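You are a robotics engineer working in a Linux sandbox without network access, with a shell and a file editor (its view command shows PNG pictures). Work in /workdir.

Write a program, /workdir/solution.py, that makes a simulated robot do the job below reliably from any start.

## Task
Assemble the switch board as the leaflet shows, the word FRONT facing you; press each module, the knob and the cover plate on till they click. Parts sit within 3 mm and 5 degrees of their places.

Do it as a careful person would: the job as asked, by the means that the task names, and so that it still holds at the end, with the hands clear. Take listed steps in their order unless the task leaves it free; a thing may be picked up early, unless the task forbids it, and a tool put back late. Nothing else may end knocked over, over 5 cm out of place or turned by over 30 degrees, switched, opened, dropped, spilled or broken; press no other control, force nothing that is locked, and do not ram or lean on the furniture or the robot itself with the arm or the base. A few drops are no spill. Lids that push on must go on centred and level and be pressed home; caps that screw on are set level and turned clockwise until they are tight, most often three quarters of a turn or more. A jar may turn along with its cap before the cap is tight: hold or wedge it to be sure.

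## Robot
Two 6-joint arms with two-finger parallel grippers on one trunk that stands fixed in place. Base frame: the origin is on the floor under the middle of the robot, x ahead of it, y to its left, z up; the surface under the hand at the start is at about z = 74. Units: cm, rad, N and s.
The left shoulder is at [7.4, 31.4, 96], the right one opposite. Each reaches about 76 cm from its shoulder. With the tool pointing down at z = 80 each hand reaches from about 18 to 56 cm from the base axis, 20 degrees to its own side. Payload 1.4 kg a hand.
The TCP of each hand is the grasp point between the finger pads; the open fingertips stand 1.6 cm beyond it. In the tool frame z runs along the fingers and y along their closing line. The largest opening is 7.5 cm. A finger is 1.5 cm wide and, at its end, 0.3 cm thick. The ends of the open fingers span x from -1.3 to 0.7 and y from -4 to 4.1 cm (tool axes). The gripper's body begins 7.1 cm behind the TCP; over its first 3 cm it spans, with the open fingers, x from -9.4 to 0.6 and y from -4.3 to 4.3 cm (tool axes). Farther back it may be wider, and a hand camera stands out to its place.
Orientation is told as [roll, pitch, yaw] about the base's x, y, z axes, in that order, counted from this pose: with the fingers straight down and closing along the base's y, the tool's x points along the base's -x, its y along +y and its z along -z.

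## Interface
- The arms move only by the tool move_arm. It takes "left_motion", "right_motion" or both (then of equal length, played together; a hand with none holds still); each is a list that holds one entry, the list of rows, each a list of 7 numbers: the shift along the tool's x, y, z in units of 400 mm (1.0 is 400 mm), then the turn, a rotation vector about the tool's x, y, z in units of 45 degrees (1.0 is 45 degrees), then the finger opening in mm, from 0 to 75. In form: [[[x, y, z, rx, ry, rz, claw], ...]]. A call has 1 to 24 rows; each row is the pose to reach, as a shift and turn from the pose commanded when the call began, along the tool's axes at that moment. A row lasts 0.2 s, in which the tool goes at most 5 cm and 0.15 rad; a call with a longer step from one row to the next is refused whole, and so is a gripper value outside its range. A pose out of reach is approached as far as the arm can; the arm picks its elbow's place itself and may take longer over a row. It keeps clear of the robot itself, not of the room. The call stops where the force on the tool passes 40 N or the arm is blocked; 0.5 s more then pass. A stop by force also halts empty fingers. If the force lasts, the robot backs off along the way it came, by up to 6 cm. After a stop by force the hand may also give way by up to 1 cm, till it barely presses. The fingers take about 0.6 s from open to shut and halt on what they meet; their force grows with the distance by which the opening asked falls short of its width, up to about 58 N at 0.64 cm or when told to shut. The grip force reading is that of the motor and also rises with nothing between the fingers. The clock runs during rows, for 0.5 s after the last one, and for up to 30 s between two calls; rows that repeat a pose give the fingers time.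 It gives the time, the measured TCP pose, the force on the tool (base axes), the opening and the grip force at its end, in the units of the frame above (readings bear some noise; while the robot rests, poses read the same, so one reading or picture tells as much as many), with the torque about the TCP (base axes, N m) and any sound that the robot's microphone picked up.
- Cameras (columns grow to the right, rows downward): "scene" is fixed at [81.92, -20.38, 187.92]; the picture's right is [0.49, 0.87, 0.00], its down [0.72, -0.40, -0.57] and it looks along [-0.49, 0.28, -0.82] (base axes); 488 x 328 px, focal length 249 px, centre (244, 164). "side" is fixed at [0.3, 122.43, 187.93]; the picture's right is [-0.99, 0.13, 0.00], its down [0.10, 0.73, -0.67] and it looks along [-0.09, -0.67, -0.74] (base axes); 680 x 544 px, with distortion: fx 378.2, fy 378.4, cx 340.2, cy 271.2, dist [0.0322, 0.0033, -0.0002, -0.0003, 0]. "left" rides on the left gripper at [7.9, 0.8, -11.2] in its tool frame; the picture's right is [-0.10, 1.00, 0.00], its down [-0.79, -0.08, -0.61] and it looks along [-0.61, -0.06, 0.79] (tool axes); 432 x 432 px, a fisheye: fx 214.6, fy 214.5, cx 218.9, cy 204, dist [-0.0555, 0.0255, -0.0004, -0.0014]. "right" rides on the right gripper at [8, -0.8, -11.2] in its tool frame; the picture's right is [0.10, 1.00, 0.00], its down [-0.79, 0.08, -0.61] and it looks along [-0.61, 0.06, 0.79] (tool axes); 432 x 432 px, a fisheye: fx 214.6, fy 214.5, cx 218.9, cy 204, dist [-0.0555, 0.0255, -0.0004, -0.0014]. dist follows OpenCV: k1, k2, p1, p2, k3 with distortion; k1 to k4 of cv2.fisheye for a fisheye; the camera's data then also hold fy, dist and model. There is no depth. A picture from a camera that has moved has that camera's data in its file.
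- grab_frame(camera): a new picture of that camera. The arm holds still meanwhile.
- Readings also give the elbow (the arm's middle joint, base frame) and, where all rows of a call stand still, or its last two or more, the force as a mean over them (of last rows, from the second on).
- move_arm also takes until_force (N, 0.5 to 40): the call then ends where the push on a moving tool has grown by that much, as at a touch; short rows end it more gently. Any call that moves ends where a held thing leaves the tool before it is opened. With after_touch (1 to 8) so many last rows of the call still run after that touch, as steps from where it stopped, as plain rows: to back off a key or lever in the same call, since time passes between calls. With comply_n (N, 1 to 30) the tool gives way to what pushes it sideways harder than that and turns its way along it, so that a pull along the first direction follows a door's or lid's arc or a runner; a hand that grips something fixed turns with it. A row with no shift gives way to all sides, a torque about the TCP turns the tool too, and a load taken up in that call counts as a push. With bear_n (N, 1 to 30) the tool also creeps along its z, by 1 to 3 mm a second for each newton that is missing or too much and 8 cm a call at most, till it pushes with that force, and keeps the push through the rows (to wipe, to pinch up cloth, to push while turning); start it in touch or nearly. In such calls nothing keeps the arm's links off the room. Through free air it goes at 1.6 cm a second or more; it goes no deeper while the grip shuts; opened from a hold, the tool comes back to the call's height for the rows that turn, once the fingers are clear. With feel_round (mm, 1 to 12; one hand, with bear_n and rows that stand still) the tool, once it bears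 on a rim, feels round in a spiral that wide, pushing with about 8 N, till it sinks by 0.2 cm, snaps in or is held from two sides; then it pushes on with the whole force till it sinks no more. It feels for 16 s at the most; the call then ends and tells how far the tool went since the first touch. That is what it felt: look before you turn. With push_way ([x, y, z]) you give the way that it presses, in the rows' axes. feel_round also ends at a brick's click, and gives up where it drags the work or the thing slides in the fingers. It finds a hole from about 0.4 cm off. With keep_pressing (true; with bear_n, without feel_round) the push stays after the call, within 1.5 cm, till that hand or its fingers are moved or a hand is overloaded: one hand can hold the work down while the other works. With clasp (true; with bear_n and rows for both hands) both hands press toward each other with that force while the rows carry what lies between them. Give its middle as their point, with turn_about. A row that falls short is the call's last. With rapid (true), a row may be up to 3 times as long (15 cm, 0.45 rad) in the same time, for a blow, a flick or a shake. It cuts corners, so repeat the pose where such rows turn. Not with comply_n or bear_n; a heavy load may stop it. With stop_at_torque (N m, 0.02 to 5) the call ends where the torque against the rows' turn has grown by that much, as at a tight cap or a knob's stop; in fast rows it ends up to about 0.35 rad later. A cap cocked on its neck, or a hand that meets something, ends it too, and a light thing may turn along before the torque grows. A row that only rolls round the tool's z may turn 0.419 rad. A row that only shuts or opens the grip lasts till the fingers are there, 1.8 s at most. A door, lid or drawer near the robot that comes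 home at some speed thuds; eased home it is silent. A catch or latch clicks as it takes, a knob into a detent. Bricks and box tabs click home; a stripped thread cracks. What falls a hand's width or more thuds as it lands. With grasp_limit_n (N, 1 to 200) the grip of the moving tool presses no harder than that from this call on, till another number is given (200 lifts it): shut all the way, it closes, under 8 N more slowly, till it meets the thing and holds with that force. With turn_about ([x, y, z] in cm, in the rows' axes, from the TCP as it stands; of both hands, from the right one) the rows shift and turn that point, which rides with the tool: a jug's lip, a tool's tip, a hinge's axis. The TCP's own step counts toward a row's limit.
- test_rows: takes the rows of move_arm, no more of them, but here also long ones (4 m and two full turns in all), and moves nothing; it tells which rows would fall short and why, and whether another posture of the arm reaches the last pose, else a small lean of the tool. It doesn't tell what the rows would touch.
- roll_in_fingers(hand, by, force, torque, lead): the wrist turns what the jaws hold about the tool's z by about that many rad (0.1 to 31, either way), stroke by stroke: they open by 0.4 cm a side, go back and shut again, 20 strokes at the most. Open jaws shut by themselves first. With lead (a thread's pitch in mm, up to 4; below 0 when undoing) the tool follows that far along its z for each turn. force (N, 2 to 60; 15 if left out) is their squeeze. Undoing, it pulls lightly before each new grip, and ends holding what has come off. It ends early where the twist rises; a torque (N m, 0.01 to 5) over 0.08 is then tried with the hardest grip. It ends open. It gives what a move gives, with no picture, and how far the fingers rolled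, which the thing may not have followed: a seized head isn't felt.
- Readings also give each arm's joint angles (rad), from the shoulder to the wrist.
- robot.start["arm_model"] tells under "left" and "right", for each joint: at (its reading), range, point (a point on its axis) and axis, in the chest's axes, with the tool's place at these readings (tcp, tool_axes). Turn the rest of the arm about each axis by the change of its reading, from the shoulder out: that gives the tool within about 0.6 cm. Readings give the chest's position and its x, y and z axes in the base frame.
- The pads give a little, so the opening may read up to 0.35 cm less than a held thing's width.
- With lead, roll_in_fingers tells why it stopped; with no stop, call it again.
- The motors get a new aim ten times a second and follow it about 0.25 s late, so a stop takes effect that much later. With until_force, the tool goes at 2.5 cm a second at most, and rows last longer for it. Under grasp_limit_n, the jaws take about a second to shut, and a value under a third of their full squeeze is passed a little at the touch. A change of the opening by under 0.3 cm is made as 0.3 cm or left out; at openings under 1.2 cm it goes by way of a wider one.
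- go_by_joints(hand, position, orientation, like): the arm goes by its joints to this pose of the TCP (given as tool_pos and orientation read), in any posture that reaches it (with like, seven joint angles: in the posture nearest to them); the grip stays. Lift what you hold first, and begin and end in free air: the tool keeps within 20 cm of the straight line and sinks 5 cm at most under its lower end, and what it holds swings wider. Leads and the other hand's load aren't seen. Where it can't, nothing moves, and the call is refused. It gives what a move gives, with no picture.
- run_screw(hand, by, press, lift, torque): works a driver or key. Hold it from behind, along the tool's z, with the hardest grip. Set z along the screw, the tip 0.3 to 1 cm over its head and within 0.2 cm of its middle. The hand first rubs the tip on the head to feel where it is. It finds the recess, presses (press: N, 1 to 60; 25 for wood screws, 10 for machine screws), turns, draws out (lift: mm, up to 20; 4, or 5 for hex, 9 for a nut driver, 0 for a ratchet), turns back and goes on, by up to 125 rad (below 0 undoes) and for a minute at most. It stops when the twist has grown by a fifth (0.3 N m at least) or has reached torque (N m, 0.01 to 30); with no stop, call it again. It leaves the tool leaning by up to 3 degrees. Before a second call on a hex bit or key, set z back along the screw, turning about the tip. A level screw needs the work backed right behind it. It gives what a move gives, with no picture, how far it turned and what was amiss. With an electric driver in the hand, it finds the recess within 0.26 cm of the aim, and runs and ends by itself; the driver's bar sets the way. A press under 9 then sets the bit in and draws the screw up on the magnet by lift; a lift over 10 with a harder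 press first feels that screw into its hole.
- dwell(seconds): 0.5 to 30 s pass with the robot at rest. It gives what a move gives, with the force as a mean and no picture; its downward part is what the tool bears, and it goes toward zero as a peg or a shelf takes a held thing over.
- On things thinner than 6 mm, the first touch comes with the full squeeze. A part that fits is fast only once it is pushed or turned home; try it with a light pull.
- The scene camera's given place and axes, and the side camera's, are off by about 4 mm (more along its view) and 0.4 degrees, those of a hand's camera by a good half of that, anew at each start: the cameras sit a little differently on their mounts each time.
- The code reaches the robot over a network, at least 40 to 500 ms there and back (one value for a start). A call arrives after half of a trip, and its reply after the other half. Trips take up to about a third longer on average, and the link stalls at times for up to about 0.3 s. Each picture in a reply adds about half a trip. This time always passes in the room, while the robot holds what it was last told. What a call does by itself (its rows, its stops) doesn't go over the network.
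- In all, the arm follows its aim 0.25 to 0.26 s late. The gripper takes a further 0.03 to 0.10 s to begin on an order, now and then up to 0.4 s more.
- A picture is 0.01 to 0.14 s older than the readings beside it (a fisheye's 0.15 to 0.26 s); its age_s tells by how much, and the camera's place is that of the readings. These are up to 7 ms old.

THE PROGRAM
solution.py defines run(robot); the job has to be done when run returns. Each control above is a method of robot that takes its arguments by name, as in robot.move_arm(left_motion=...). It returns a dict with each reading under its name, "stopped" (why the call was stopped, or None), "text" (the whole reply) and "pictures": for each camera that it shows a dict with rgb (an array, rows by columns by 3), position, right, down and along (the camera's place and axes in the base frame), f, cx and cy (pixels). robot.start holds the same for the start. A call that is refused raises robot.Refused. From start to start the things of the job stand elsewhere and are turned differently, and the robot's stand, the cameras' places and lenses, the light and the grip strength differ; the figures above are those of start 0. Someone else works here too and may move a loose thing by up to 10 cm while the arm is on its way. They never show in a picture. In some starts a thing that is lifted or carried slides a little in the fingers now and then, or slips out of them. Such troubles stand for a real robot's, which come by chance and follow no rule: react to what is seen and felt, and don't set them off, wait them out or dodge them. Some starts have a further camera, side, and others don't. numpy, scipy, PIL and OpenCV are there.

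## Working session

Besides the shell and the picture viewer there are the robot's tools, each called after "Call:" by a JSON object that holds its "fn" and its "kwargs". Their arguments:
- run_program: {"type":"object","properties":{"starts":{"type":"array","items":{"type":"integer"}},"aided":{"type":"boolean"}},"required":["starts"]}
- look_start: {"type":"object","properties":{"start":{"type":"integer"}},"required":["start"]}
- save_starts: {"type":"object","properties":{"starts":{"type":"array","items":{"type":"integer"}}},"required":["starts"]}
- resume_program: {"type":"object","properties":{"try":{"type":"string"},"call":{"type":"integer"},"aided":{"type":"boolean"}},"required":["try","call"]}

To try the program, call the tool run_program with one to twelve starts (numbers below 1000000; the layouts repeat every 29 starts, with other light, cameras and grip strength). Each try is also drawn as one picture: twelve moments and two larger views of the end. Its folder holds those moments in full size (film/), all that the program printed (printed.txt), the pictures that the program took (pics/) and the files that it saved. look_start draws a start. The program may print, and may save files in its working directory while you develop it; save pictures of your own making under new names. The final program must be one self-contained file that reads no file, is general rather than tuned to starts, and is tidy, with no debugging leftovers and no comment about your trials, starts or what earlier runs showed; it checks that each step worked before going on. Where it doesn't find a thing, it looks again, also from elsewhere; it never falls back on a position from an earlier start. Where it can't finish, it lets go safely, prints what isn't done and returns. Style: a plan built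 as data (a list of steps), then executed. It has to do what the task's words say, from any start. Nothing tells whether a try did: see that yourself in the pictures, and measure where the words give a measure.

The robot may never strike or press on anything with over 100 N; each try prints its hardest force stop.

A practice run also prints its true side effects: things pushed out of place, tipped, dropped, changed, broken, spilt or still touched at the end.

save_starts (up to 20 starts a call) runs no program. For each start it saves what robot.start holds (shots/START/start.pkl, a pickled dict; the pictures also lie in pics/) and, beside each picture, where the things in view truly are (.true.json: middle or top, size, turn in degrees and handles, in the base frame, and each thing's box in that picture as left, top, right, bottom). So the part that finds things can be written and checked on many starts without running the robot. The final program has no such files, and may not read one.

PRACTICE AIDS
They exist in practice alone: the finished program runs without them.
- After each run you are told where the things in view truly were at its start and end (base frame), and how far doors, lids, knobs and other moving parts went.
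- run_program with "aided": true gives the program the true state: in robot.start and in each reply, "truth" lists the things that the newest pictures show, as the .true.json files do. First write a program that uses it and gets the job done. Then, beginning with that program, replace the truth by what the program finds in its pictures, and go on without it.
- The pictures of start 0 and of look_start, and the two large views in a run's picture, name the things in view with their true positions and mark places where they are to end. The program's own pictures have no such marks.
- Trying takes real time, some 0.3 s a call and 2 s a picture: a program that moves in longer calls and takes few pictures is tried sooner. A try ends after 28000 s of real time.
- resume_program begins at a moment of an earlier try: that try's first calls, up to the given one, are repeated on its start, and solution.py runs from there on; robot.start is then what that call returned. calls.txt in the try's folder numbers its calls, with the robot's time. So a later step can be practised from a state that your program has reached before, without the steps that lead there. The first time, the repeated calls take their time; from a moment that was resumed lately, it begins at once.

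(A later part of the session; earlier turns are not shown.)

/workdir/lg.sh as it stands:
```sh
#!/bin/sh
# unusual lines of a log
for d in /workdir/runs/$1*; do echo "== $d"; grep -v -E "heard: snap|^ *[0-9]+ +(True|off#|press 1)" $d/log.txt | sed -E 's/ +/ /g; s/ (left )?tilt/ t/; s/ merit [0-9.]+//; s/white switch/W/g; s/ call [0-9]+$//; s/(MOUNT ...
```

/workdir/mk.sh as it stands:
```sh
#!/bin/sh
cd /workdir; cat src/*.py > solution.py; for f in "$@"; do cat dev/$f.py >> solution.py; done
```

```bash
cd /workdir && cat src/d1_arm.py src/e_grasp.py
```

```text
class Trouble(Exception):
    """A step did not go as it should."""


WIDE_OPEN, PAD_GIVE = 7.5, 0.085
JOINT_STIFFNESS = np.array([80, 80, 80, 10, 10, 10])
JOINT_FRICTION = np.array([0.006, 0.012, -0.010, 0.009, -0.009, 0.009])
FADING = (1, 1, -0.85, -0.85, 0.65, 0.65, -0.45, -0.45, 0.25, 0)
POSTURE_ERROR = np.diag(np.square([0.25, 0.25, 0.25, 0.012, 0.012, 0.012]))
READING_ERRORS = np.diag(np.square([0.008, 0.009, 0.016, 0.056, 0.02, 0.033, 0.4, 0.4, 0.4]))


class Arm:
    """Moves one hand. Poses are true ones: the errors of the joints' readings are learnt from pictures."""

    def __init__(self, robot, side):
        self.robot, self.side, self.reply = robot, side, robot.start
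        self.model = Kinematics(robot.start, side)
        self.aim, self.aim_is_sure, self.opening = self.reading, True, WIDE_OPEN
        picture = robot.start["pictures"][side]
        self.given_mount, self.wood = inverse(self.reading) @ camera_reading(picture), wood_tone(picture)
        self.asides = [View(picture, self.given_mount, self.reading, self.gap, self.wood).fingers_aside(self.gap)]
        offsetting = np.eye(9)
        offsetting[6:, :6] = -self.model.chain(self.model.angles(pose(FINGERS_DOWN, (44, self.model.base[1], 85))))[1][:3]
        self.errors, self.errors_spread = np.zeros(9), offsetting @ READING_ERRORS @ offsetting.T
        self.local_error, self.clicks = None, 0

    @property
    def reading(self):
        rotation = Rotation.from_euler("xyz", self.reply[self.side + "_orientation"]).as_matrix()
        return pose(rotation @ FINGERS_DOWN, self.reply[self.side + "_tool_pos"])

    @property
    def gap(self):
        return self.reply[self.side + "_finger_gap"]

    @property
    def trail(self):
        """How far the joints stay behind their aim."""
        return self.model.angles(self.aim) - self.model.angles(self.reading)

    @property
    def mount(self):
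        return shifted(self.given_mount, -np.median(self.asides) * Y)

    @property
    def tool(self):
        return self.true_pose(self.reading)

    def tool_at(self, angles):
        """The hand's true pose at some joint readings; the errors are six joints' offsets and a shift."""
        tool = shifted(self.model.tool(angles + self.errors[:6]), self.errors[6:])
        return tool if self.local_error is None else tool @ self.local_error

    def true_pose(self, reading):
        return self.tool_at(self.model.angles(reading))

    def angles(self, tool):
        """The joint readings at which the hand truly has this pose."""
        tool = tool if self.local_error is None else tool @ inverse(self.local_error)
        return self.model.angles(shifted(tool, -self.errors[6:])) - self.errors[:6]

    def margin(self, tool):
        return self.model.margin(self.angles(tool))

    def listen(self, reply):
        self.clicks += bool(re.search("heard:.*(snap|click)", reply["text"]))
        return reply

    def view(self):
        picture = self.listen(self.robot.grab_frame(camera=self.side))["pictures"][self.side]
        tool = self.true_pose(camera_reading(picture) @ inverse(self.given_mount))
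        view = View(picture, self.mount, tool, self.gap, self.wood)
        if self.opening == WIDE_OPEN:
            self.asides.append(np.median(self.asides) + view.fingers_aside(self.gap))
        return view

    def doubt(self, tool):
        """How unsure a pose of the hand is, and how that goes with the errors of the readings."""
        motion = np.c_[self.model.chain(self.angles(tool) + self.errors[:6])[1], np.eye(6, 3)]
        shared = self.errors_spread @ motion.T * (self.local_error is None)
        return motion @ shared + POSTURE_ERROR, shared

    def learn(self, expected, found, spread):
        """Take in that a picture shows the hand at another pose than was expected."""
        angles, (before, shared) = self.angles(expected), self.doubt(expected)
        gain = shared @ np.linalg.inv(before)
        self.errors = self.errors + gain @ difference(found, expected)
        self.errors_spread = self.errors_spread - 0.7 * gain @ (before - spread) @ gain.T
        self.local_error = None
        self.local_error = inverse(self.tool_at(angles)) @ found

    def send(self, path, give=4.0):
        """Play joint angles as rows, one every 0.2 s; the hand has to end within some give of the last."""
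        for first in range(0, len(path), 24):
            places, rows = [self.model.tool(angles) for angles in path[first:first + 24]], []
            for place in places:
                step = inverse(self.aim) @ place
                rows.append([*step[:3, 3] / 40, *turn_vector(step[:3, :3]) / (math.pi / 4), 10 * self.opening])
            try:
                self.reply = self.listen(self.robot.move_arm(**{self.side + "_motion": [np.array(rows).tolist()]}))
            except self.robot.Refused as refusal:
                raise Trouble(f"a move of the {self.side} arm was refused") from refusal
            self.aim = places[-1]
            if self.reply["stopped"] or "out of reach" in self.reply["text"] or apart(self.reading, self.aim)[0] > give:
                self.aim, self.aim_is_sure = self.reading, False
                raise Trouble(f"the {self.side} arm was stopped short")

    def renew_aim(self):
        """After a stop, tell the robot outright where the hand is to be, as rows count from the commanded pose."""
        if not self.aim_is_sure:
            turns = Rotation.from_matrix(self.aim[:3, :3] @ FINGERS_DOWN).as_euler("xyz")
            with contextlib.suppress(self.robot.Refused):
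                self.reply = self.robot.go_by_joints(hand=self.side, position=self.aim[:3, 3].tolist(),
                                                     orientation=turns.tolist(), like=self.reply[self.side + "_joint angles"])
                self.aim_is_sure = True

    def eased(self, waypoints, pace=1.0):
        """Rows that lead from the present aim through waypoints, starting and ending gently."""
        waypoints = np.array([self.model.angles(self.aim), *waypoints])
        places = [self.model.tool(angles) for angles in waypoints]
        rows = [max(*np.divide(apart(a, b), (4.2, 7.2)), np.abs(change).max() / 0.15, 1e-6) / pace
                for a, b, change in zip(places, places[1:], np.diff(waypoints, axis=0))]
        progress = np.r_[0, np.cumsum(rows)]
        time = np.linspace(0, 1, math.ceil(1.5 * progress[-1]) + 2)[1:]
        wanted = progress[-1] * time ** 2 * (3 - 2 * time)
        return list(np.array([np.interp(wanted, progress, column) for column in waypoints.T]).T)

    def line(self, start, goal):
        """Joint angles along the straight way to a pose."""
        if self.margin(goal) < 0:
            raise Trouble(f"a pose is out of the {self.side} arm's reach")
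        return [self.angles(blend(start, goal, share)) for share in (0.25, 0.5, 0.75, 1)]

    def move(self, *goals, pace=0.4, shake=0.0, trail=0.0):
        """Go straight from pose to pose, aiming off by a trail; a fading shake frees the joints from their friction."""
        starts = (self.tool_at(self.model.angles(self.aim) - trail), *goals)
        path = self.eased(np.vstack([self.line(start, goal) for start, goal in zip(starts, goals)]) + trail, pace)
        ending = FADING if shake else (0, 0)
        self.send(path + [path[-1] + shake * share * JOINT_FRICTION for share in ending])

    def go_on(self, *goals, pace=0.3):
        self.move(*goals, pace=pace, trail=self.trail)

    def set_fingers(self, opening):
        self.opening = min(opening, WIDE_OPEN)
        self.send([self.model.angles(self.aim)] * 4)

    def rise(self, height):
        """Go straight up, as nearly as the joints' ranges allow."""
        start, goal = self.true_pose(self.aim), shifted(self.tool, height * Z)
        way = [self.angles(blend(start, goal, share)) for share in (0.25, 0.5, 0.75, 1)]
        path = self.eased(np.clip(way, *(self.model.limits + (0.02, -0.02)).T), 0.4)
        self.send(path + path[-1:] * 2)

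    def ease_off(self):
        """Stay where the hand is, and press no more."""
        self.send(self.eased([self.model.angles(self.reading)], 0.5))

    def press(self, tool, forces):
        """Press straight down over a pose, harder and harder, till something clicks or the robot won't go on."""
        clicks = self.clicks
        with contextlib.suppress(Trouble):
            for force in forces:
                angles = self.angles(shifted(tool, (self.tool[2, 3] - tool[2, 3]) * Z))
                angles -= force * self.model.chain(angles)[1][2] / 100 / JOINT_STIFFNESS
                self.send(self.eased([angles], 0.3) + [angles], give=math.inf)
                if self.clicks > clicks or self.tool[2, 3] < tool[2, 3] - 1.5:
                    break
        with contextlib.suppress(Trouble):
            self.move(shifted(tool, (self.tool[2, 3] - tool[2, 3]) * Z))

# ---------------------------------------------------------------- choosing grasps and ways

Hold = namedtuple("Hold", "tool width merit")
Move = namedtuple("Move", "merit arm hold opening target")
Margins = namedtuple("Margins", "floor things joints")
MARGINS = [Margins(0.3, 0.5, 0.2), Margins(0.25, 0.3, 0.14), Margins(0.08, 0.1, 0.08)]
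GRAZING = [Margins(-0.2, -0.15, 0.05), Margins(-0.2, -0.5, 0.03)]
HOVER = 5.0
CAMERA, WRIST = (8.5, 0, -11.7), (-4.4, 0, -16.6)
PLAYS = (0.6, 0.9, 1.4, 2.2)
BODY_FRONT, WORK_AREA_END = 17.0, 72.0
APPROACH_ANGLES = [sign * angle for angle in (0, 10, 20, 30, 40, 55, 65, 75, 85) for sign in (1, -1)][1:]


def hold_of(grip, sign, angle, depth, merit=0.0):
    """The tool's pose on a thing: closing along a grip's axis, the fingertips some depth past its point."""
    way = about(grip.axis, angle) @ (X if grip.axis[2] else -Z)
    axes = np.array([np.cross(sign * grip.axis, way), sign * grip.axis, way]).T
    return Hold(pose(axes, grip.point + axes @ (0.1, 0, depth - FINGERTIP)), grip.width, merit)


def all_holds(kind):
    return [hold_of(grip, sign, angle + half_turn, depth, depth - grip.depths[0])
            for grip in kind.grips for depth in grip.depths
            for sign in (1, -1) for angle in APPROACH_ANGLES for half_turn in (0, 180)]


@functools.cache
def hand_points(gap):
    """Points on the fingers, the gripper's body, the camera and the wrist, and the room that each one needs."""
    points = [(x, y, -7.1) for x in np.linspace(-9.6, 0.6, 5) for y in np.linspace(-4.3, 4.3, 5)]
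    for side in (-1, 1):
        sections = finger_sections(gap, side)
        for lower, upper, spacing in zip(sections, sections[1:], (0.5, 0.75, 1, 1.6)):
            for section in np.linspace(lower, upper, round(1.6 / spacing), endpoint=False):
                count = 2 + int(np.ptp(section[:, 0]) / spacing)
                points += list(np.linspace(section[:2], section[2:], count).reshape(-1, 3))
    points = np.array([*points, (4, 0, -11.7), CAMERA, WRIST])
    return points, 0.05 * (FINGERTIP - points[:, 2]) + np.r_[np.zeros(len(points) - 2), 1.5, 1.5]


def room(tools, gap, things, load=None, floor=TABLE):
    """For each pose of the tool, how far the hand and its load keep from the table, the robot and the things."""
    points, needs = hand_points(round(gap, 1))
    if load is not None:
        points, needs = np.vstack([points, load]), np.r_[needs, np.full(len(load), 0.7)]
    tools = np.asarray(tools)
    points = points @ tools[:, :3, :3].transpose(0, 2, 1) + tools[:, None, :3, 3]
    distance = np.min([points[..., 2] - floor, points[..., 0] - BODY_FRONT, WORK_AREA_END - points[..., 0]], axis=0)
    for thing in things:
        local = apply(inverse(thing.pose), points)
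        near = (np.abs(local - thing.shape.middle) < thing.shape.bounds[1] - thing.shape.middle + 3).all(-1)
        if near.any():
            distance[near] = np.minimum(distance[near], thing.shape.bulk.distance(local[near]))
    return (distance - needs).min(1)


class Router:
    """Finds a way for a thing, on which it is set down and taken anew as often as need be.

    The way ends with the thing at a goal pose or, where last holds are given, in one of them.
    Misses are poses of the tool at which a grasp has failed."""

    def __init__(self, thing, others, arms, margins, misses, goal=None, last_holds=()):
        self.thing, self.others, self.arms, self.margins = thing, others, arms, margins
        self.misses, self.goal = misses, goal
        self.holds, self.last_count = [*last_holds, *all_holds(thing.kind)], len(last_holds)
        self.tools = np.array([hold.tool for hold in self.holds])

    def from_above(self, place):
        """Which holds close sideways and come from above."""
        up = place[2, :3] @ self.tools[:, :3, :3]
        return (np.abs(up[:, 1]) < 0.2) & (up[:, 0] > -0.87) & (up[:, 0] < 0.6) & (up[:, 2] < 0)

    def rate(self, arm, place, numbers):
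        """Merit and opening of those holds that the arm can take on the thing at a place."""
        by_width, rated = {}, {}
        for number in numbers:
            tool = place @ self.tools[number]
            margin = arm.margin(tool)
            margin = min(margin, arm.margin(shifted(tool, HOVER * Z))) if margin > self.margins.joints else margin
            if margin > self.margins.joints:
                by_width.setdefault(self.holds[number].width, []).append((number, tool, margin))
        trays = [thing for thing in self.others if not thing.kind.grips]
        loose = [thing for thing in self.others if thing.kind.grips]
        for width, group in by_width.items():
            tools = [tool for _, tool, _ in group]
            below, beside = room(tools, width, trays), room(tools, width, loose, floor=0)
            for opening in (min(width + play, WIDE_OPEN) for play in PLAYS):
                below = np.minimum(below, room(tools, opening, trays))
                beside = np.minimum(beside, room(tools, opening, loose, floor=0))
                own = room(tools, opening, [self.thing.at(place)], floor=0)
                around = np.minimum(beside, own)
                for index in np.flatnonzero((below > self.margins.floor) & (around > self.margins.things) & (own > 0)):
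                    number, tool, margin = group[index]
                    merit = (self.holds[number].merit + 2 * min(below[index], 0.6) + 3 * min(around[index], 0.9)
                             + 2 * min(margin, 0.45) - 1.5 * tool[2, 2]
                             - 2 * sum(np.less(apart(tool, miss), (2, 35)).all() for miss in self.misses))
                    rated[number] = max((merit, opening), rated.get(number, ()))
        return rated

    def best_move(self, place, targets):
        """The best move to one of the targets, given as (pose, merit); with no targets, into a last hold."""
        for arm in self.arms if targets else self.arms[:1]:
            fitting = [self.from_above(target) for target, _ in targets] or [np.arange(len(self.holds)) < self.last_count]
            starts = self.rate(arm, place, np.flatnonzero(self.from_above(place) & np.any(fitting, axis=0)))
            best = sorted(starts, key=lambda number: -starts[number][0])[:40]
            moves = [] if targets else [Move(starts[n][0], arm, self.holds[n], starts[n][1], None) for n in best]
            for (target, worth), fits in zip(targets, fitting):
                moves += [Move(starts[n][0] + (merit + worth) / 2, arm, self.holds[n], starts[n][1], target)
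                          for n, (merit, _) in self.rate(arm, target, [n for n in best if fits[n]]).items()]
            if moves:
                return max(moves, key=lambda move: move.merit)
        return None

    def stations(self, rest, spot):
        """The free poses of the thing at a spot on the table, in one of its rests."""
        places = [resting(self.thing.kind, about(Z, yaw) @ rest, spot, TABLE) for yaw in range(0, 360, 30)]
        return [place for place in places if keeps_clear(self.thing.at(place), self.others)]

    def first_move(self, spot):
        """The first move of the shortest way by a spot on the table, or None."""
        targets, rests = [] if self.goal is None else [(self.goal, 0)], self.thing.kind.rests
        while not (move := self.best_move(self.thing.pose, targets)) and spot:
            onward = [[(station, step.merit) for station in self.stations(rest, spot)
                       if (step := self.best_move(station, targets))] for rest in rests]
            targets, rests = sum(onward, []), [rest for rest, found in zip(rests, onward) if not found]
            if not targets:
                return None
        return move


def keeps_clear(thing, others, margin=0.5):
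    points = apply(thing.pose, thing.shape.points[::3])
    return all(other.shape.distance(apply(inverse(other.pose), points)).min() > margin for other in others
               if reach2d(other.middle, thing.middle) < other.shape.radius + thing.shape.radius + 1)


def travel(arm, goal, things, load=None, pace=0.9):
    """Go to a pose through free air, in an arch that is high enough."""
    arm.renew_aim()
    arm.local_error = None
    if arm.margin(goal) < 0:
        raise Trouble(f"a pose is out of the {arm.side} arm's reach")
    start, shares = arm.true_pose(arm.aim), np.linspace(0, 1, 17)[1:]
    by_joints = [arm.angles(start) + share * (arm.angles(goal) - arm.angles(start)) for share in shares]
    turns = [arm.tool_at(angles)[:3, :3] for angles in by_joints]
    wanted, ways = min(1.0, 0.8 * room([start, goal], arm.opening, things, load).min()), []
    for arch in (0, 1.5, 3, 5, 8, 12):
        way = []
        for share, rotation, plain in zip(shares, turns, by_joints):
            lift = arch * min(1, 5 * share, 5 * (1 - share))
            angles = arm.angles(pose(rotation, (1 - share) * start[:3, 3] + share * goal[:3, 3] + lift * Z))
            way.append(angles if arm.model.margin(angles) > 0 else plain)
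        clear = room([arm.tool_at(angles) for angles in way], arm.opening, things, load).min()
        ways.append((clear, way))
        if clear >= wanted:
            break
    path = arm.eased(max(ways, key=lambda entry: entry[0])[1], pace)
    arm.send(path + [path[-1]] * 2)
```

```bash
cd /workdir && cat src/f0_watch.py src/f1_bench.py; cat dev/x3.py dev/x5.py dev/x6.py dev/resume.py
```

```text
# ---------------------------------------------------------------- keeping track of the things

def lookout(x, y, yaw, tilt):
    """The pose of the tool that has its camera high over a point."""
    rotation = about(Z, yaw) @ about(Y, -tilt) @ FINGERS_DOWN
    return pose(rotation, (x, y, 101) - rotation @ (7.9, 0, -11.2))


LOOKOUTS = [("left", lookout(34, 22, 0, 22)), ("left", lookout(34, 6, -35, 20)), ("left", lookout(24, 8, -45, 0)),
            ("left", lookout(24, 32, 0, 0)), ("left", lookout(36, 42, -15, 20)), ("left", lookout(44, 28, -10, 35)),
            ("right", lookout(35, -28, 0, 20)), ("right", lookout(28, -10, 40, 15)), ("right", lookout(24, -32, 0, 0))]
FIRST_LOOKOUTS = LOOKOUTS[:4] + LOOKOUTS[6:8]


class Watch:
    """The two arms, and what their cameras have shown of the things on the table."""

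    def __init__(self, robot, kinds):
        self.left, self.right = Arm(robot, "left"), Arm(robot, "right")
        self.things, self.expected, self.board_shape = [], Counter([*TRAYS, *kinds]), FRAME.shape
        self.held, self.in_hand, self.seated, self.busy, self.lost_at, self.given_up = None, None, None, None, None, []

    def others(self, thing):
        return [other for other in self.things if other is not thing]

    def known(self, kind):
        return [thing for thing in self.things if thing.kind is kind]

    def missing(self):
        return [kind for kind, count in self.expected.items() if len(self.known(kind)) < count]

    def models(self, search, own=None):
        """The looks of the missing things that a search is for, and of one more kind."""
        return [Thing(kind, shape=self.board_shape if kind is FRAME else None)
                for kind in search.kinds if kind is own or kind in self.missing()]

    def travel(self, arm, tool):
        if self.busy is not arm:
            self.park(self.right if arm is self.left else self.left)
            self.busy = arm
        load = apply(self.in_hand, self.held.shape.points[::7]) if self.held else None
        travel(arm, tool, self.others(self.held), load)

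    def park(self, arm):
        side = 1 if arm is self.left else -1
        travel(arm, pose(about(Z, 20 * side) @ FINGERS_DOWN, (28, 44 * side, 96)), self.things)

    def calibrate(self, arm, tray):
        """Learn how a hand truly leans from the outline of a tray below it."""
        view, search, tries = arm.view(), SEARCH_FOR[tray], []
        expected, spread = view.tool, arm.doubt(view.tool)[0]
        for pitch in (0, -0.07, 0.07):
            view.tool = start = nudged(expected, spread[4] / spread[4, 4] * pitch)
            for spot in odd_spots(view, search, [])[:2]:
                view.tool = start
                guess = guesses(view, search, [Thing(tray, slack=ANYWHERE)], [], spot)[0]
                after = fit(view, [guess], spread, (18, *WIDE_FIT))
                tries.append((*rating(view, guess, []), guess, view.tool, after))
        _, believable, guess, found, after = max(tries, key=lambda entry: entry[0], default=[None] * 5)
        if believable:
            arm.learn(expected, found, after)
            self.things.append(Thing(tray, guess.pose))
        return believable

    def check_grip(self, arm):
        if self.held and arm.gap < 0.7:
            lost, self.held = self.held, None
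            self.things, self.lost_at = self.others(lost), arm.tool[:3, 3]
            raise Trouble(f"the {lost.kind.name} slipped out of the fingers")

    def look(self, arm, trust_grip=False):
        """Take a picture, and bring the hand's pose and the list of things up to date."""
        self.check_grip(arm)
        view = arm.view()
        if self.held:
            self.held.pose = view.tool @ self.in_hand
        shown = [thing for thing in self.things
                 if view.share_in_sight(thing) > 0.2 and not (trust_grip and thing is self.held)]
        expected, doubted = view.tool, []
        if shown:
            hidden = [thing for thing in self.things if thing not in shown]
            doubted, spread = align(view, shown, hidden, arm.doubt(expected)[0], arm.local_error is None)
            arm.learn(expected, view.tool, spread)
        if self.held in shown:
            self.in_hand = inverse(view.tool) @ self.held.pose
        elif self.held:
            self.held.pose = view.tool @ self.in_hand
        self.revise(view, doubted)
        return view

    def revise(self, view, doubted):
        """Check on the things that are in doubt, and search the picture for those that are missing."""
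        if any(kind in SQUARE_MODULES for kind in self.missing()):
            doubted += [thing for thing in self.things if thing.kind in SQUARE_MODULES and thing not in doubted]
        for thing in self.others(self.held):
            if thing.crosswise > 0:
                thing.pose, thing.crosswise = spun(thing.pose, 4)[1], -thing.crosswise
        if COVER in self.missing() and self.known(COVER_TRAY) and (cover := by_outline(view, self.things)):
            self.things.append(cover)
        for thing in doubted:
            self.identify(view, thing)
        for search in SEARCHES[1:]:
            self.discover(view, search)

    def discover(self, view, search):
        tried = []
        while len(tried) < 20 and (models := self.models(search)):
            spots = [spot for spot in odd_spots(view, search, self.things) if all(reach2d(spot, old) > 1.2 for old in tried)]
            if not spots:
                return
            tried.append(spots[0])
            if models[0].kind in PARTS and COVER_TRAY in bases_under(spots[0], self.things):
                continue
            if view.overlooks(models[0].at(resting(models[0].kind, UPRIGHT, spots[0], TABLE))):
                thing = recognise(view, models, self.things, spots[0])
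                self.things += [thing] if thing and view.overlooks(thing) else []

    def identify(self, view, thing):
        """Where a thing is well in sight, find anew what it is and how it lies, or strike it off if it is gone."""
        others = self.others(thing)
        (count,), (supported,) = support(view, [thing], others)
        if thing is self.held or not view.overlooks(thing) or count < 0.2 * len(thing.shape.points):
            return
        models = self.models(SEARCH_FOR[thing.kind], thing.kind)
        rival = recognise(view, models, others, thing.middle) if thing is not self.seated else None
        if rival is None:
            total, area = gain(view, thing, others)
            if total < 0.6 * area and thing.kind is not COVER or supported < 0.55 * LEAST_SUPPORT[thing.kind]:
                self.things, self.lost_at = others, thing.middle
        elif alike(rival, thing):
            thing.pose = min(twins(rival), key=lambda twin: apart(twin, thing.pose)[1])
        elif (rival.kind in SQUARE_MODULES and thing.kind in SQUARE_MODULES and rival.pose[2, 2] > 0.9
              or rating(view, rival, others)[0] > 1.05 * rating(view, thing, others)[0]):
            self.things = [*others, rival]

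    def survey(self, lookouts):
        for side, tool in lookouts:
            arm, tray = (self.left, MODULE_TRAY) if side == "left" else (self.right, COVER_TRAY)
            if self.held and arm is not self.busy:
                continue
            arm.opening = arm.opening if self.held else WIDE_OPEN
            self.travel(arm, tool)
            if self.known(tray) or self.calibrate(arm, tray):
                self.look(arm)

    def find(self, kind):
        """The things of a kind; if anything has gone missing, look round, first where it was lost."""
        near = (40, 20) if self.lost_at is None else self.lost_at
        if not self.known(kind) or not self.held and self.missing() != self.given_up:
            for entry in sorted(LOOKOUTS, key=lambda entry: reach2d(entry[1][:3, 3], near)):
                if not self.known(kind) or not self.held and self.missing():
                    self.survey([entry])
            self.given_up = self.missing()
        if not self.known(kind):
            raise Trouble(f"the {kind.name} is nowhere to be seen")
        return self.known(kind)

# ---------------------------------------------------------------- handling things

def last_holds(kind, depth):
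    """The holds from straight above in which a thing can be fitted."""
    hold = hold_of(kind.grips[0], 1, 0, depth)
    return [hold._replace(tool=rotation @ hold.tool) for rotation in spun(pose(), kind.symmetry)]


class Bench(Watch):
    """Takes things up and sets them down."""

    def __init__(self, robot, kinds):
        super().__init__(robot, kinds)
        self.origin, self.opening, self.misses, self.vain_presses = None, None, [], 0

    @property
    def board(self):
        if not self.known(FRAME):
            raise Trouble("the frame is not where it was")
        return self.known(FRAME)[0]

    def clicked(self):
        """Whether the thing that sits on the board has clicked since it was picked up."""
        return self.seated is not None and self.left.clicks + self.right.clicks > 0

    def near_edge(self, y):
        """How far out the table is free of trays, to either side of a y."""
        points = [apply(tray.pose, tray.shape.points) for tray in self.things if tray.kind in TRAYS]
        return min((x for x, side, _ in itertools.chain(*points) if abs(side - y) < 10), default=math.inf)

    def spots(self, kind):
        """Places on the table where a thing may be set down to be taken anew."""
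        ys, distance = {FRAME: ((7, 13, 1, -4), 11), COVER: ((-28, -34), 11)}.get(kind, ((30, 37, 23, 44, 50), 8.5))
        spots = [(min(self.near_edge(y) - distance, 34), y) for y in ys]
        spots += list(itertools.product((41, 48), (43, 50))) if kind in PARTS else []
        return [spot for spot in spots if not self.missing() or self.lost_at is None or reach2d(spot, self.lost_at) > 6]

    def plan(self, things, arms, levels, **ending):
        """The thing that is easiest to take and its first move, or None."""
        for margins in levels:
            routers = [Router(thing, self.others(thing), arms, margins, self.misses, **ending) for thing in things]
            for spot in (None, *self.spots(things[0].kind)):
                moves = [(router.thing, move) for router in routers if (move := router.first_move(spot))]
                if moves:
                    return max(moves, key=lambda entry: entry[1].merit)
        return None

    def make_room(self, thing, levels):
        """A part near a thing and the move that takes it out of the way, or None."""
        parts = [(thing.shape.distance(apply(inverse(thing.pose), part.middle)), part)
                 for part in self.others(thing) if part.kind in PARTS]
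        for distance, part in sorted(parts, key=lambda entry: entry[0]):
            for margins, spot in itertools.product(levels, self.spots(part.kind)[::-1]):
                if distance < 7 and reach2d(spot, thing.middle) > thing.shape.radius + 9:
                    router = Router(part, self.others(part), [self.left], margins, self.misses)
                    stations = [(station, 0) for rest in part.kind.rests for station in router.stations(rest, spot)]
                    if stations and (move := router.best_move(part.pose, stations)):
                        return part, move
        return None

    def take(self, kind, arms, **ending):
        """Move a thing on, grasp by grasp, till it rests at the goal or is held in one of the last holds."""
        if self.held:
            self.recover()
        for _ in range(8):
            things = self.find(kind)
            things = [thing for thing in things if FRAME in bases_under(thing.middle, self.things)] or things
            planned = (self.plan(things, arms, MARGINS, **ending) or self.make_room(things[0], MARGINS)
                       or self.plan(things, arms, GRAZING, **ending) or self.make_room(things[0], GRAZING))
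            if not planned:
                self.survey(LOOKOUTS[:2])
                raise Trouble(f"there is no way to take the {kind.name}")
            thing, move = planned
            if self.pick(thing, move):
                if move.target is None:
                    return
                self.put(move.arm, move.target)
                if move.target is ending.get("goal"):
                    return
        raise Trouble(f"the {kind.name} could not be got hold of")

    def pick(self, thing, move):
        """Grasp a thing and lift it; tells whether that worked."""
        arm, planned, hold = move.arm, thing.pose, move.hold.tool

        def still_there():
            return thing in self.things and np.less(apart(thing.pose, planned), (1.2, 12)).all()

        arm.opening = move.opening
        self.travel(arm, shifted(planned @ hold, HOVER * Z))
        view = self.look(arm)
        if still_there():
            self.identify(view, thing)
        if not still_there():
            return False
        arm.move(shifted(thing.pose @ hold, 3.2 * Z))
        self.look(arm)
        if not still_there():
            arm.rise(HOVER)
            return False
        arm.go_on(thing.pose @ hold)
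        self.look(arm)
        if apart(arm.tool, thing.pose @ hold)[0] > 0.25 and still_there():
            arm.move(thing.pose @ hold, shake=0.8)
            self.look(arm)
        askew = difference(inverse(thing.pose @ hold) @ arm.tool, np.eye(4))
        arm.set_fingers(0)
        missed = abs(arm.gap + PAD_GIVE - move.hold.width) > 0.22 or thing not in self.things
        if missed:
            self.misses.append(arm.tool)
        elif thing.slack is RESTING:
            thing.suspect(np.abs(hold[:3, 1]) @ (X - Y) * (arm.gap + PAD_GIVE - np.mean(2 * thing.shape.bounds[1, :2])))
        if missed or thing.crosswise > 0:
            arm.set_fingers(move.opening)
            arm.rise(HOVER)
            self.look(arm)
            return False
        self.in_hand = inverse(hold @ nudged(np.eye(4), askew * (1, 0, 1, 0, 1, 0)))
        self.held, self.origin, self.opening, self.seated, thing.slack = thing, thing.pose, move.opening, None, IN_HAND
        self.left.clicks = self.right.clicks = 0
        arm.rise(HOVER)
        self.look(arm)
        return True

    def release(self, arm, opening):
        self.held.pose = arm.tool @ self.in_hand
        arm.ease_off()
        arm.set_fingers(opening)
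        self.held.slack, self.held = ANYHOW, None

    def put(self, arm, place):
        thing = self.held
        self.travel(arm, shifted(place, 3.5 * Z) @ inverse(self.in_hand))
        self.look(arm)
        if place is not self.origin and not keeps_clear(thing.at(place), self.others(thing), 0):
            raise Trouble(f"the place for the {thing.kind.name} is not free")
        arm.move(shifted(place, -0.35 * Z) @ inverse(self.in_hand), pace=0.3)
        self.release(arm, self.opening)
        thing.pose = shifted(place, (thing.pose - place)[:3, 3] * (1, 1, 0))
        thing.slack = slack_at(thing, self.things)
        arm.rise(HOVER)
        self.look(arm)

    def mount(self, thing, place):
        """From now on a thing is a part of the board, at a place in the board's frame."""
        board, offset = self.board, place[:3, 3]
        solids = [solid for solid in board.shape.solids
                  if not (solid.paint == SHADE and np.all((offset > solid.low)[:2] & (offset < solid.high)[:2]))]
        solids += [solid._replace(low=offset + solid.low, high=offset + solid.high)
                   for solid in thing.shape.solids if offset[2] + solid.high[2] > FRAME_TOP + 0.1]
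        board.shape = self.board_shape = Shape(solids, 0.35)
        self.things, self.seated = self.others(thing), None
        self.expected[thing.kind] -= 1
        self.misses, self.vain_presses = [], 0

    def recover(self):
        """After trouble: get the hand clear, and put back what it still holds."""
        arm = self.busy
        if arm:
            with contextlib.suppress(Trouble):
                self.check_grip(arm)
            arm.rise(HOVER)
            self.look(arm)
        if self.held:
            level = self.origin[:3, :3]
            places = [resting(self.held.kind, about(Z, yaw) @ level, spot, TABLE)
                      for spot in self.spots(self.held.kind) for yaw in range(0, 360, 45)]
            places = [self.origin, *(place for place in places if keeps_clear(self.held.at(place), self.others(self.held)))]
            self.put(arm, max(places, key=lambda place: min(0.04, *(
                arm.margin(shifted(place, height * Z) @ inverse(self.in_hand)) for height in (-0.35, 3.5)))))

RUN,LOOK,STEP,DROPS=open('/workdir/dev/which').read().split()
DROPS=[tuple(map(float,d.split(':'))) for d in DROPS.split(',')]
def run(robot):
    robot=Spy(robot); B=restore(robot,RUN,int(LOOK)); first,last=map(int,STEP.split('-'))
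    for s in PLAN[1:first]:
        if s.kind is KNOB and B.known(KNOB): B.mount(B.known(KNOB)[0],s.place)
    for arm in (B.left,B.right): arm.aim_is_sure=False
    global hover
    real=hover
    def hover(bench,arm,place):
        real(bench,arm,place)
        if DROPS:
            d=DROPS.pop(0)
            if d[2]>-5:
                arm.move(shifted(arm.tool,d)); w=arm.gap; log('DROP',d); arm.set_fingers(w+1.5); arm.rise(1); arm.set_fingers(0); bench.look(arm)
    for s in PLAN[first:last+1]: log('RESULT',carry_out(B,s))
    B.park(B.busy)

def _lk(old,B,arm,trust_grip=False):
    v=old(B,arm,trust_grip); tr=SPY[0].truth
    if tr and B.known(COVER) and B.known(FRAME):
        T={t['name']:t for t in tr}; c,f=T.get('brown cover plate'),T.get('switch board frame'); C=B.known(COVER)[0]
        if c and f and reach2d(C.middle,B.board.middle)<3:
            key='middle' if 'middle' in c else 'centre'
            d=about(Z,-f['yaw']-180)@(np.array(c[key])-f[key])-(0,0,2.4); M=inverse(B.board.pose@PLAN[-1].place)@C.pose
            log('#%d'%(SPY[0].n-1),'true',d,'yaw',wrap(c['yaw']-f['yaw'],180),'tilt',c['tilt'],c['foot_top_z'],'est',apply(M,(0,0,.4))-(0,0,.4),six(M)[3:].round(1))
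    return v
_wrap(Watch,'look',_lk)
_mv=Arm.move
def _move(arm,*g,**k):
    _mv(arm,*g,**k)
    if k.get('pace')==0.15 and BB: BB[0].look(arm)
Arm.move=_move
BB=[]
_co=carry_out
def carry_out(B,s):
    BB.append(B)
    try: s.skill(B,s)
    except Trouble as t: return t

def carry_out(B,s):
    BB.append(B); B.seated=B.known(COVER)[0]; B.vain_presses=1
    try: s.skill(B,s)
    except Trouble as t: return t

def restore(robot,run_name,index):
    """Bench as it was after look #index of an earlier run."""
    import glob,copy
    f=open(glob.glob(f'/workdir/runs/{run_name}*')[0]+'/looks.pkl','rb'); Ls=[]
    while len(Ls)<=index: Ls.append(pickle.load(f))
    now=robot.start; robot.start=pickle.load(open('/workdir/shots/1/start.pkl','rb'))
    B=Bench(robot,[s.kind for s in PLAN]); robot.start=now
    K={k.name:k for k in [*PARTS,*TRAYS,FRAME,COVER]}
    for arm in (B.left,B.right):
        l=([l for l in Ls if l['side']==arm.side] or [None])[-1]
        if l is None: arm.reply=now; arm.aim=arm.reading; continue
        arm.reply=now; arm.aim=arm.reading; arm.given_mount=l.get('given',l['mount']); arm.asides=[(arm.given_mount-l['mount'])[1,3]]; arm.wood=l['wood']; arm.errors=l['errors']; arm.errors_spread=l['spread']; arm.opening=arm.gap if arm.gap<7.2 else 7.5
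    l=Ls[-1]; B.busy=getattr(B,l['side'])
    B.busy.local_error=None; B.busy.local_error=inverse(B.busy.tool)@l['tool2']
    for n,p,s,so in l['after']:
        t=Thing(K[n],p.copy(),[x for x in (RESTING,IN_HAND,ANYHOW,s) if x==s][0]); B.things.append(t)
        if so: t.shape=B.board_shape=Shape([Solid(*x) for x in so],.35)
        if t.slack is IN_HAND: B.held=t; B.in_hand=inverse(l['tool2'])@p; B.busy.opening=0
    B.expected=Counter({K[n]:c for n,c in l['expected'].items()})
    return B
```

```bash
cd /workdir && ./mk.sh spy resume x3 x5 x6 && ./lg.sh 039_start241 '.' 170 | tail -25; tail -8 runs/039_start241/calls.txt
```

```text
== /workdir/runs/039_start241
 0 pick? cover [ 58.3 -24.5 76.6] up [-0. -0. 1.] right t -10 w 2.41 open 4.6 [ 34. -28.] #0
1188 pick? cover [ 34.1 -27.9 74.4] up [-0. -0. 1.] right t -0 w 2.88 open 5.1 last #7
1210 #11 true [ 0.21 -0.3 4.1 ] yaw 0.0 t 2 [81.7, 83.3] est [ 0.07 -0.29 4. ] [ 0.7 0.8 -0.1]
1218 #12 true [-0.61 0.79 4.7 ] yaw 0.0 t 12 [80.4, 85.8] est [-0.68 0.84 4.6 ] [-11.5 -3.8 -0.4]
1221 #13 true [-0.31 0.59 3.9 ] yaw 0.0 t 13 [79.4, 85.2] est [-0.29 0.56 3.85] [-11.4 -4.4 -0.6]
1225 #14 true [-0.31 0.59 3.5 ] yaw 0.0 t 13 [78.8, 84.9] est [-0.42 0.54 3.42] [-11.7 -6.1 -0.1]
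1229 #15 true [-0.21 0.6 2.4 ] yaw 0.0 t 13 [77.9, 83.8] est [-0.23 0.6 2.31] [-12.7 -4.9 -0.7]
1233 #16 true [0.09 0.6 2.3 ] yaw 0.0 t 13 [78.0, 83.4] est [0.04 0.59 2.16] [-12.6 -3.5 -0.5]
1238 #17 true [0.19 0.6 1.8 ] yaw 0.0 t 11 [77.9, 82.5] est [0.18 0.66 1.67] [-12. 1.1 0.4]
1242 #18 true [0.2 0.1 1.8] yaw 0.0 t 11 [78.0, 82.3] est [0.18 0.06 1.69] [-10.9 1. 0.2]
1242 #19 true [0.2 0.1 1.8] yaw 0.0 t 11 [78.0, 82.3] est [0.19 0.05 1.69] [-10.9 1. 0.2]
1265 call 61 stopped in row 4 (right hand): the arm was blocked (hand on something outside); the commanded pose is now the measured one ['stopped in row 4 (right hand): t
1265 TROUBLE the right arm was stopped short
1266 press 0 7 [ 0.5 0.36 -0.33 -0.64 1.33 -0.1 ]
1268 #20 true [0.1 0. 0.6] yaw 0.0 t 4 [77.9, 80.1] est [ 0.08 -0.12 0.68] [0.3 4.1 0.1]
1268 TROUBLE the cover did not click
1268 RESULT the cover did not click
679 1263.4 s move_arm
680 1264.9 s move_arm
681 1266.4 s move_arm
682 1268.5 s move_arm
683 1268.6 s grab_frame
684 1269.8 s go_by_joints
685 1275.3 s move_arm
686 1277.2 s move_arm
```

Call:
{"fn": "resume_program", "kwargs": {"try": "039_start241", "call": 683, "aided": true}}

```text
start 241: the program ran to its end; ended at 1420 s after 54 calls; force stops 0; side effects: none; picture: runs/040_start241/film.png
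truly, at the start (base frame, cm): switch board frame middle [55.2, 1.0, 76.0], turned -86.0 degrees; white switch module middle [57.2, 28.5, 76.1], turned -89.0 degrees; white switch module middle [48.8, 34.3, 76.1], turned -89.0 degrees; black blank module middle [47.1, 22.7, 75.4], turned 172.0 degrees; white switch module middle [58.7, 17.8, 75.5], turned -105.0 degrees; fan regulator module middle [65.1, 36.1, 76.5], turned -159.0 degrees; green pilot light module middle [50.5, 15.0, 75.4], turned 79.0 degrees; red switch module middle [57.3, 22.5, 76.1], turned -89.0 degrees; three-pin outlet module middle [65.4, 25.2, 76.0], turned -89.0 degrees; white switch module middle [48.6, 28.9, 75.5], turned -60.0 degrees; black blank module middle [57.0, 34.5, 76.0], turned -89.0 degrees; round fan knob middle [65.6, 16.7, 75.2], turned -89.0 degrees; brown cover plate middle [57.5, -24.2, 76.6], turned -92.0 degrees; yellow t-shirt middle [45.4, 76.7, 76.8], its own corners (two of the hem, then the upper outer ends) [[43.1, 71.6, 74.1], [37.6, 81.8, 74.2], [37.2, 81.1, 74.2], [50.1, 74.3, 74.1]], the middle of its top edge [51.2, 81.5, 74.5], 19% lying open; cover tray middle [57.5, -24.2, 75.1], turned -92.0 degrees
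truly, at the end (base frame, cm): switch board frame middle [30.9, 6.8, 76.0], turned -91.0 degrees; white switch module middle [34.8, 10.1, 77.6], turned 89.0 degrees; white switch module middle [34.8, 12.4, 77.6], turned 89.0 degrees; black blank module middle [27.0, 1.2, 77.5], turned 89.0 degrees; white switch module middle [27.1, 3.5, 77.6], turned 89.0 degrees; fan regulator module middle [34.7, 2.2, 78.0], turned 89.0 degrees; green pilot light module middle [27.2, 12.5, 77.5], turned 89.0 degrees; red switch module middle [27.1, 10.2, 77.6], turned 89.0 degrees; three-pin outlet module middle [27.1, 6.9, 77.5], turned -91.0 degrees; white switch module middle [34.8, 5.6, 77.6], turned 89.0 degrees; black blank module middle [34.8, 7.9, 77.5], turned -91.0 degrees; round fan knob middle [34.7, 2.2, 80.0], turned 166.0 degrees; brown cover plate middle [30.9, 6.8, 78.4], turned 90.0 degrees; module tray middle [57.2, 25.5, 74.7], turned -89.0 degrees; cover tray middle [57.6, -24.2, 75.1], turned -91.0 degrees; yellow t-shirt middle [45.4, 76.7, 76.8], its own corners (two of the hem, then the upper outer ends) [[43.1, 71.6, 74.1], [37.6, 81.8, 74.2], [37.2, 81.1, 74.2], [50.1, 74.3, 74.1]], the middle of its top edge [51.2, 81.5, 74.5], 19% lying open
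```

```bash
cd /workdir && ./lg.sh 040_start241 '.' 170 | tail -25; echo "035_start241 206 12-12 0:0:-9" > dev/which; ./mk.sh spy resume x3 x5
```

```text
== /workdir/runs/040_start241
1286 #0 true [0.1 0. 0.6] yaw 0.0 t 4 [77.9, 80.1] est [ 0.23 -0.09 0.99] [-0.2 4.3 1.4]
1302 #1 true [0. 0. 0.2] yaw 0.0 t 0 [78.2, 79.0] est [ 0.11 -0.09 0.19] [0.4 1.9 0.4]
1318 #2 true [0.1 0. 0.2] yaw 1.0 t 0 [78.2, 79.0] est [ 0.07 0.22 -0.25] [1. 1.5 0.7]
1336 #3 true [0. 0. 0.2] yaw 0.0 t 0 [78.2, 79.0] est [-0.02 -0.1 0.08] [ 0.6 -0.3 1.1]
1351 #4 true [0. 0. 0.2] yaw 0.0 t 0 [78.2, 79.0] est [ 0.02 -0.23 0.24] [ 0.1 0.6 -0.6]
1367 #5 true [0. 0. 0.2] yaw 0.0 t 0 [78.2, 79.0] est [ 0.08 -0.08 0.1 ] [1. 1. 0.3]
1396 #6 true [0. 0. 0.2] yaw 1.0 t 0 [78.2, 79.0] est [ 0.07 -0.05 -0.02] [1.3 1. 1.2]
1412 MOUNT cover  [ 30.98 6.67 -90.59] #7
1412 RESULT None
```

Call:
{"fn": "resume_program", "kwargs": {"try": "035_start241", "call": 619, "aided": true}}

```text
start 241: the program ran to its end; ended at 1285 s after 72 calls; force stops 0; side effects: none; picture: runs/041_start241/film.png
truly, at the start (base frame, cm): switch board frame middle [55.2, 1.0, 76.0], turned -86.0 degrees; white switch module middle [57.2, 28.5, 76.1], turned -89.0 degrees; white switch module middle [48.8, 34.3, 76.1], turned -89.0 degrees; black blank module middle [47.1, 22.7, 75.4], turned 172.0 degrees; white switch module middle [58.7, 17.8, 75.5], turned -105.0 degrees; fan regulator module middle [65.1, 36.1, 76.5], turned -159.0 degrees; green pilot light module middle [50.5, 15.0, 75.4], turned 79.0 degrees; red switch module middle [57.3, 22.5, 76.1], turned -89.0 degrees; three-pin outlet module middle [65.4, 25.2, 76.0], turned -89.0 degrees; white switch module middle [48.6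, 28.9, 75.5], turned -60.0 degrees; black blank module middle [57.0, 34.5, 76.0], turned -89.0 degrees; round fan knob middle [65.6, 16.7, 75.2], turned -89.0 degrees; brown cover plate middle [57.5, -24.2, 76.6], turned -92.0 degrees; yellow t-shirt middle [45.4, 76.7, 76.8], its own corners (two of the hem, then the upper outer ends) [[43.1, 71.6, 74.1], [37.6, 81.8, 74.2], [37.2, 81.1, 74.2], [50.1, 74.3, 74.1]], the middle of its top edge [51.2, 81.5, 74.5], 19% lying open; cover tray middle [57.5, -24.2, 75.1], turned -92.0 degrees
truly, at the end (base frame, cm): switch board frame middle [31.0, 6.6, 76.0], turned -91.0 degrees; white switch module middle [34.8, 9.9, 77.6], turned 89.0 degrees; white switch module middle [34.9, 12.1, 77.6], turned 89.0 degrees; black blank module middle [27.0, 1.0, 77.5], turned 89.0 degrees; white switch module middle [27.1, 3.2, 77.6], turned 89.0 degrees; fan regulator module middle [34.7, 2.0, 78.0], turned 89.0 degrees; green pilot light module middle [27.2, 12.2, 77.5], turned 89.0 degrees; red switch module middle [27.1, 10.0, 77.6], turned 89.0 degrees; three-pin outlet module middle [27.1, 6.6, 77.5], turned -91.0 degrees; white switch module middle [34.8, 5.4, 77.6], turned 89.0 degrees; black blank module middle [34.8, 7.6, 77.5], turned -91.0 degrees; round fan knob middle [34.7, 2.0, 80.0], turned 166.0 degrees; brown cover plate middle [31.0, 6.6, 78.4], turned 89.0 degrees; module tray middle [57.2, 25.5, 74.7], turned -89.0 degrees; cover tray middle [57.5, -24.2, 75.1], turned -91.0 degrees; yellow t-shirt middle [45.4, 76.7, 76.8], its own corners (two of the hem, then the upper outer ends) [[43.1, 71.6, 74.1], [37.6, 81.8, 74.2], [37.2, 81.1, 74.2], [50.1, 74.3, 74.1]], the middle of its top edge [51.2, 81.5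, 74.5], 19% lying open
```

```bash
cd /workdir && ./lg.sh 041_start241 '.' 170 | tail -25; ./mk.sh spy
```

```text
== /workdir/runs/041_start241
 0 pick? cover [ 58.3 -24.5 76.6] up [-0. -0. 1.] right t -10 w 2.53 open 4.7 [ 34. -28.] #0
1188 pick? cover [ 34.1 -28. 74.4] up [-0. -0. 1.] right t -0 w 2.96 open 5.2 last #7
1209 #11 true [ 0.11 -0.3 3.8 ] yaw 0.0 t 2 [81.4, 83.1] est [ 0.02 -0.39 3.93] [0.9 0.1 0. ]
1217 #12 true [-0.72 0.89 4.5 ] yaw 0.0 t 11 [80.3, 85.5] est [-0.75 0.92 4.45] [-10.8 -3.7 -0.2]
1221 #13 true [-0.61 0.69 3.7 ] yaw 0.0 t 12 [79.2, 85.0] est [-0.64 0.73 3.68] [-11.9 -4.3 -0.6]
1224 #14 true [-0.51 0.59 3.4 ] yaw 0.0 t 13 [78.8, 84.9] est [-0.49 0.59 3.4 ] [-11.8 -6.2 0.1]
1228 #15 true [-0.71 0.59 2.3 ] yaw -1.0 t 13 [77.8, 83.6] est [-0.64 0.53 2.27] [-12. -4.9 -0.8]
1232 #16 true [-0.01 0.5 2.3 ] yaw 0.0 t 13 [77.9, 83.5] est [0.01 0.49 2.25] [-11.9 -5. -0.6]
1238 #17 true [0.09 0.5 1.9 ] yaw 0.0 t 12 [78.0, 82.6] est [0.18 0.53 1.88] [-12.1 -0.3 0.1]
1242 #18 true [0.2 0.1 1.7] yaw 0.0 t 11 [77.9, 82.3] est [0.2 0.16 1.64] [-11.3 -0. 0.6]
1242 #19 true [0.2 0.1 1.7] yaw 0.0 t 11 [77.9, 82.3] est [0.21 0.17 1.63] [-11.3 -0.1 0.6]
1246 #20 true [-0. 0.1 1.6] yaw 0.0 t 11 [77.9, 82.2] est [0.04 0.15 1.57] [-11.1 0.1 0.3]
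1246 #21 true [-0. 0.1 1.6] yaw 0.0 t 11 [77.9, 82.2] est [0.05 0.16 1.56] [-11.3 0.2 0.3]
1250 #22 true [-0.1 0.1 1.5] yaw 0.0 t 10 [78.0, 81.9] est [-0.09 0.15 1.46] [-11.1 -0.2 0.2]
1250 #23 true [-0.1 0.1 1.5] yaw 0.0 t 10 [78.0, 81.9] est [-0.08 0.15 1.47] [-11.1 -0.2 0.2]
1254 #24 true [-0.1 0.1 1.6] yaw 0.0 t 10 [78.1, 82.0] est [-0.07 0.13 1.58] [-10.9 -0.1 0.4]
1254 #25 true [-0.1 0.1 1.6] yaw 0.0 t 10 [78.1, 82.0] est [-0.07 0.13 1.58] [-10.8 -0.2 0.4]
1277 MOUNT cover  [ 31.15 6.45 -91.21] #26
1277 RESULT None
```

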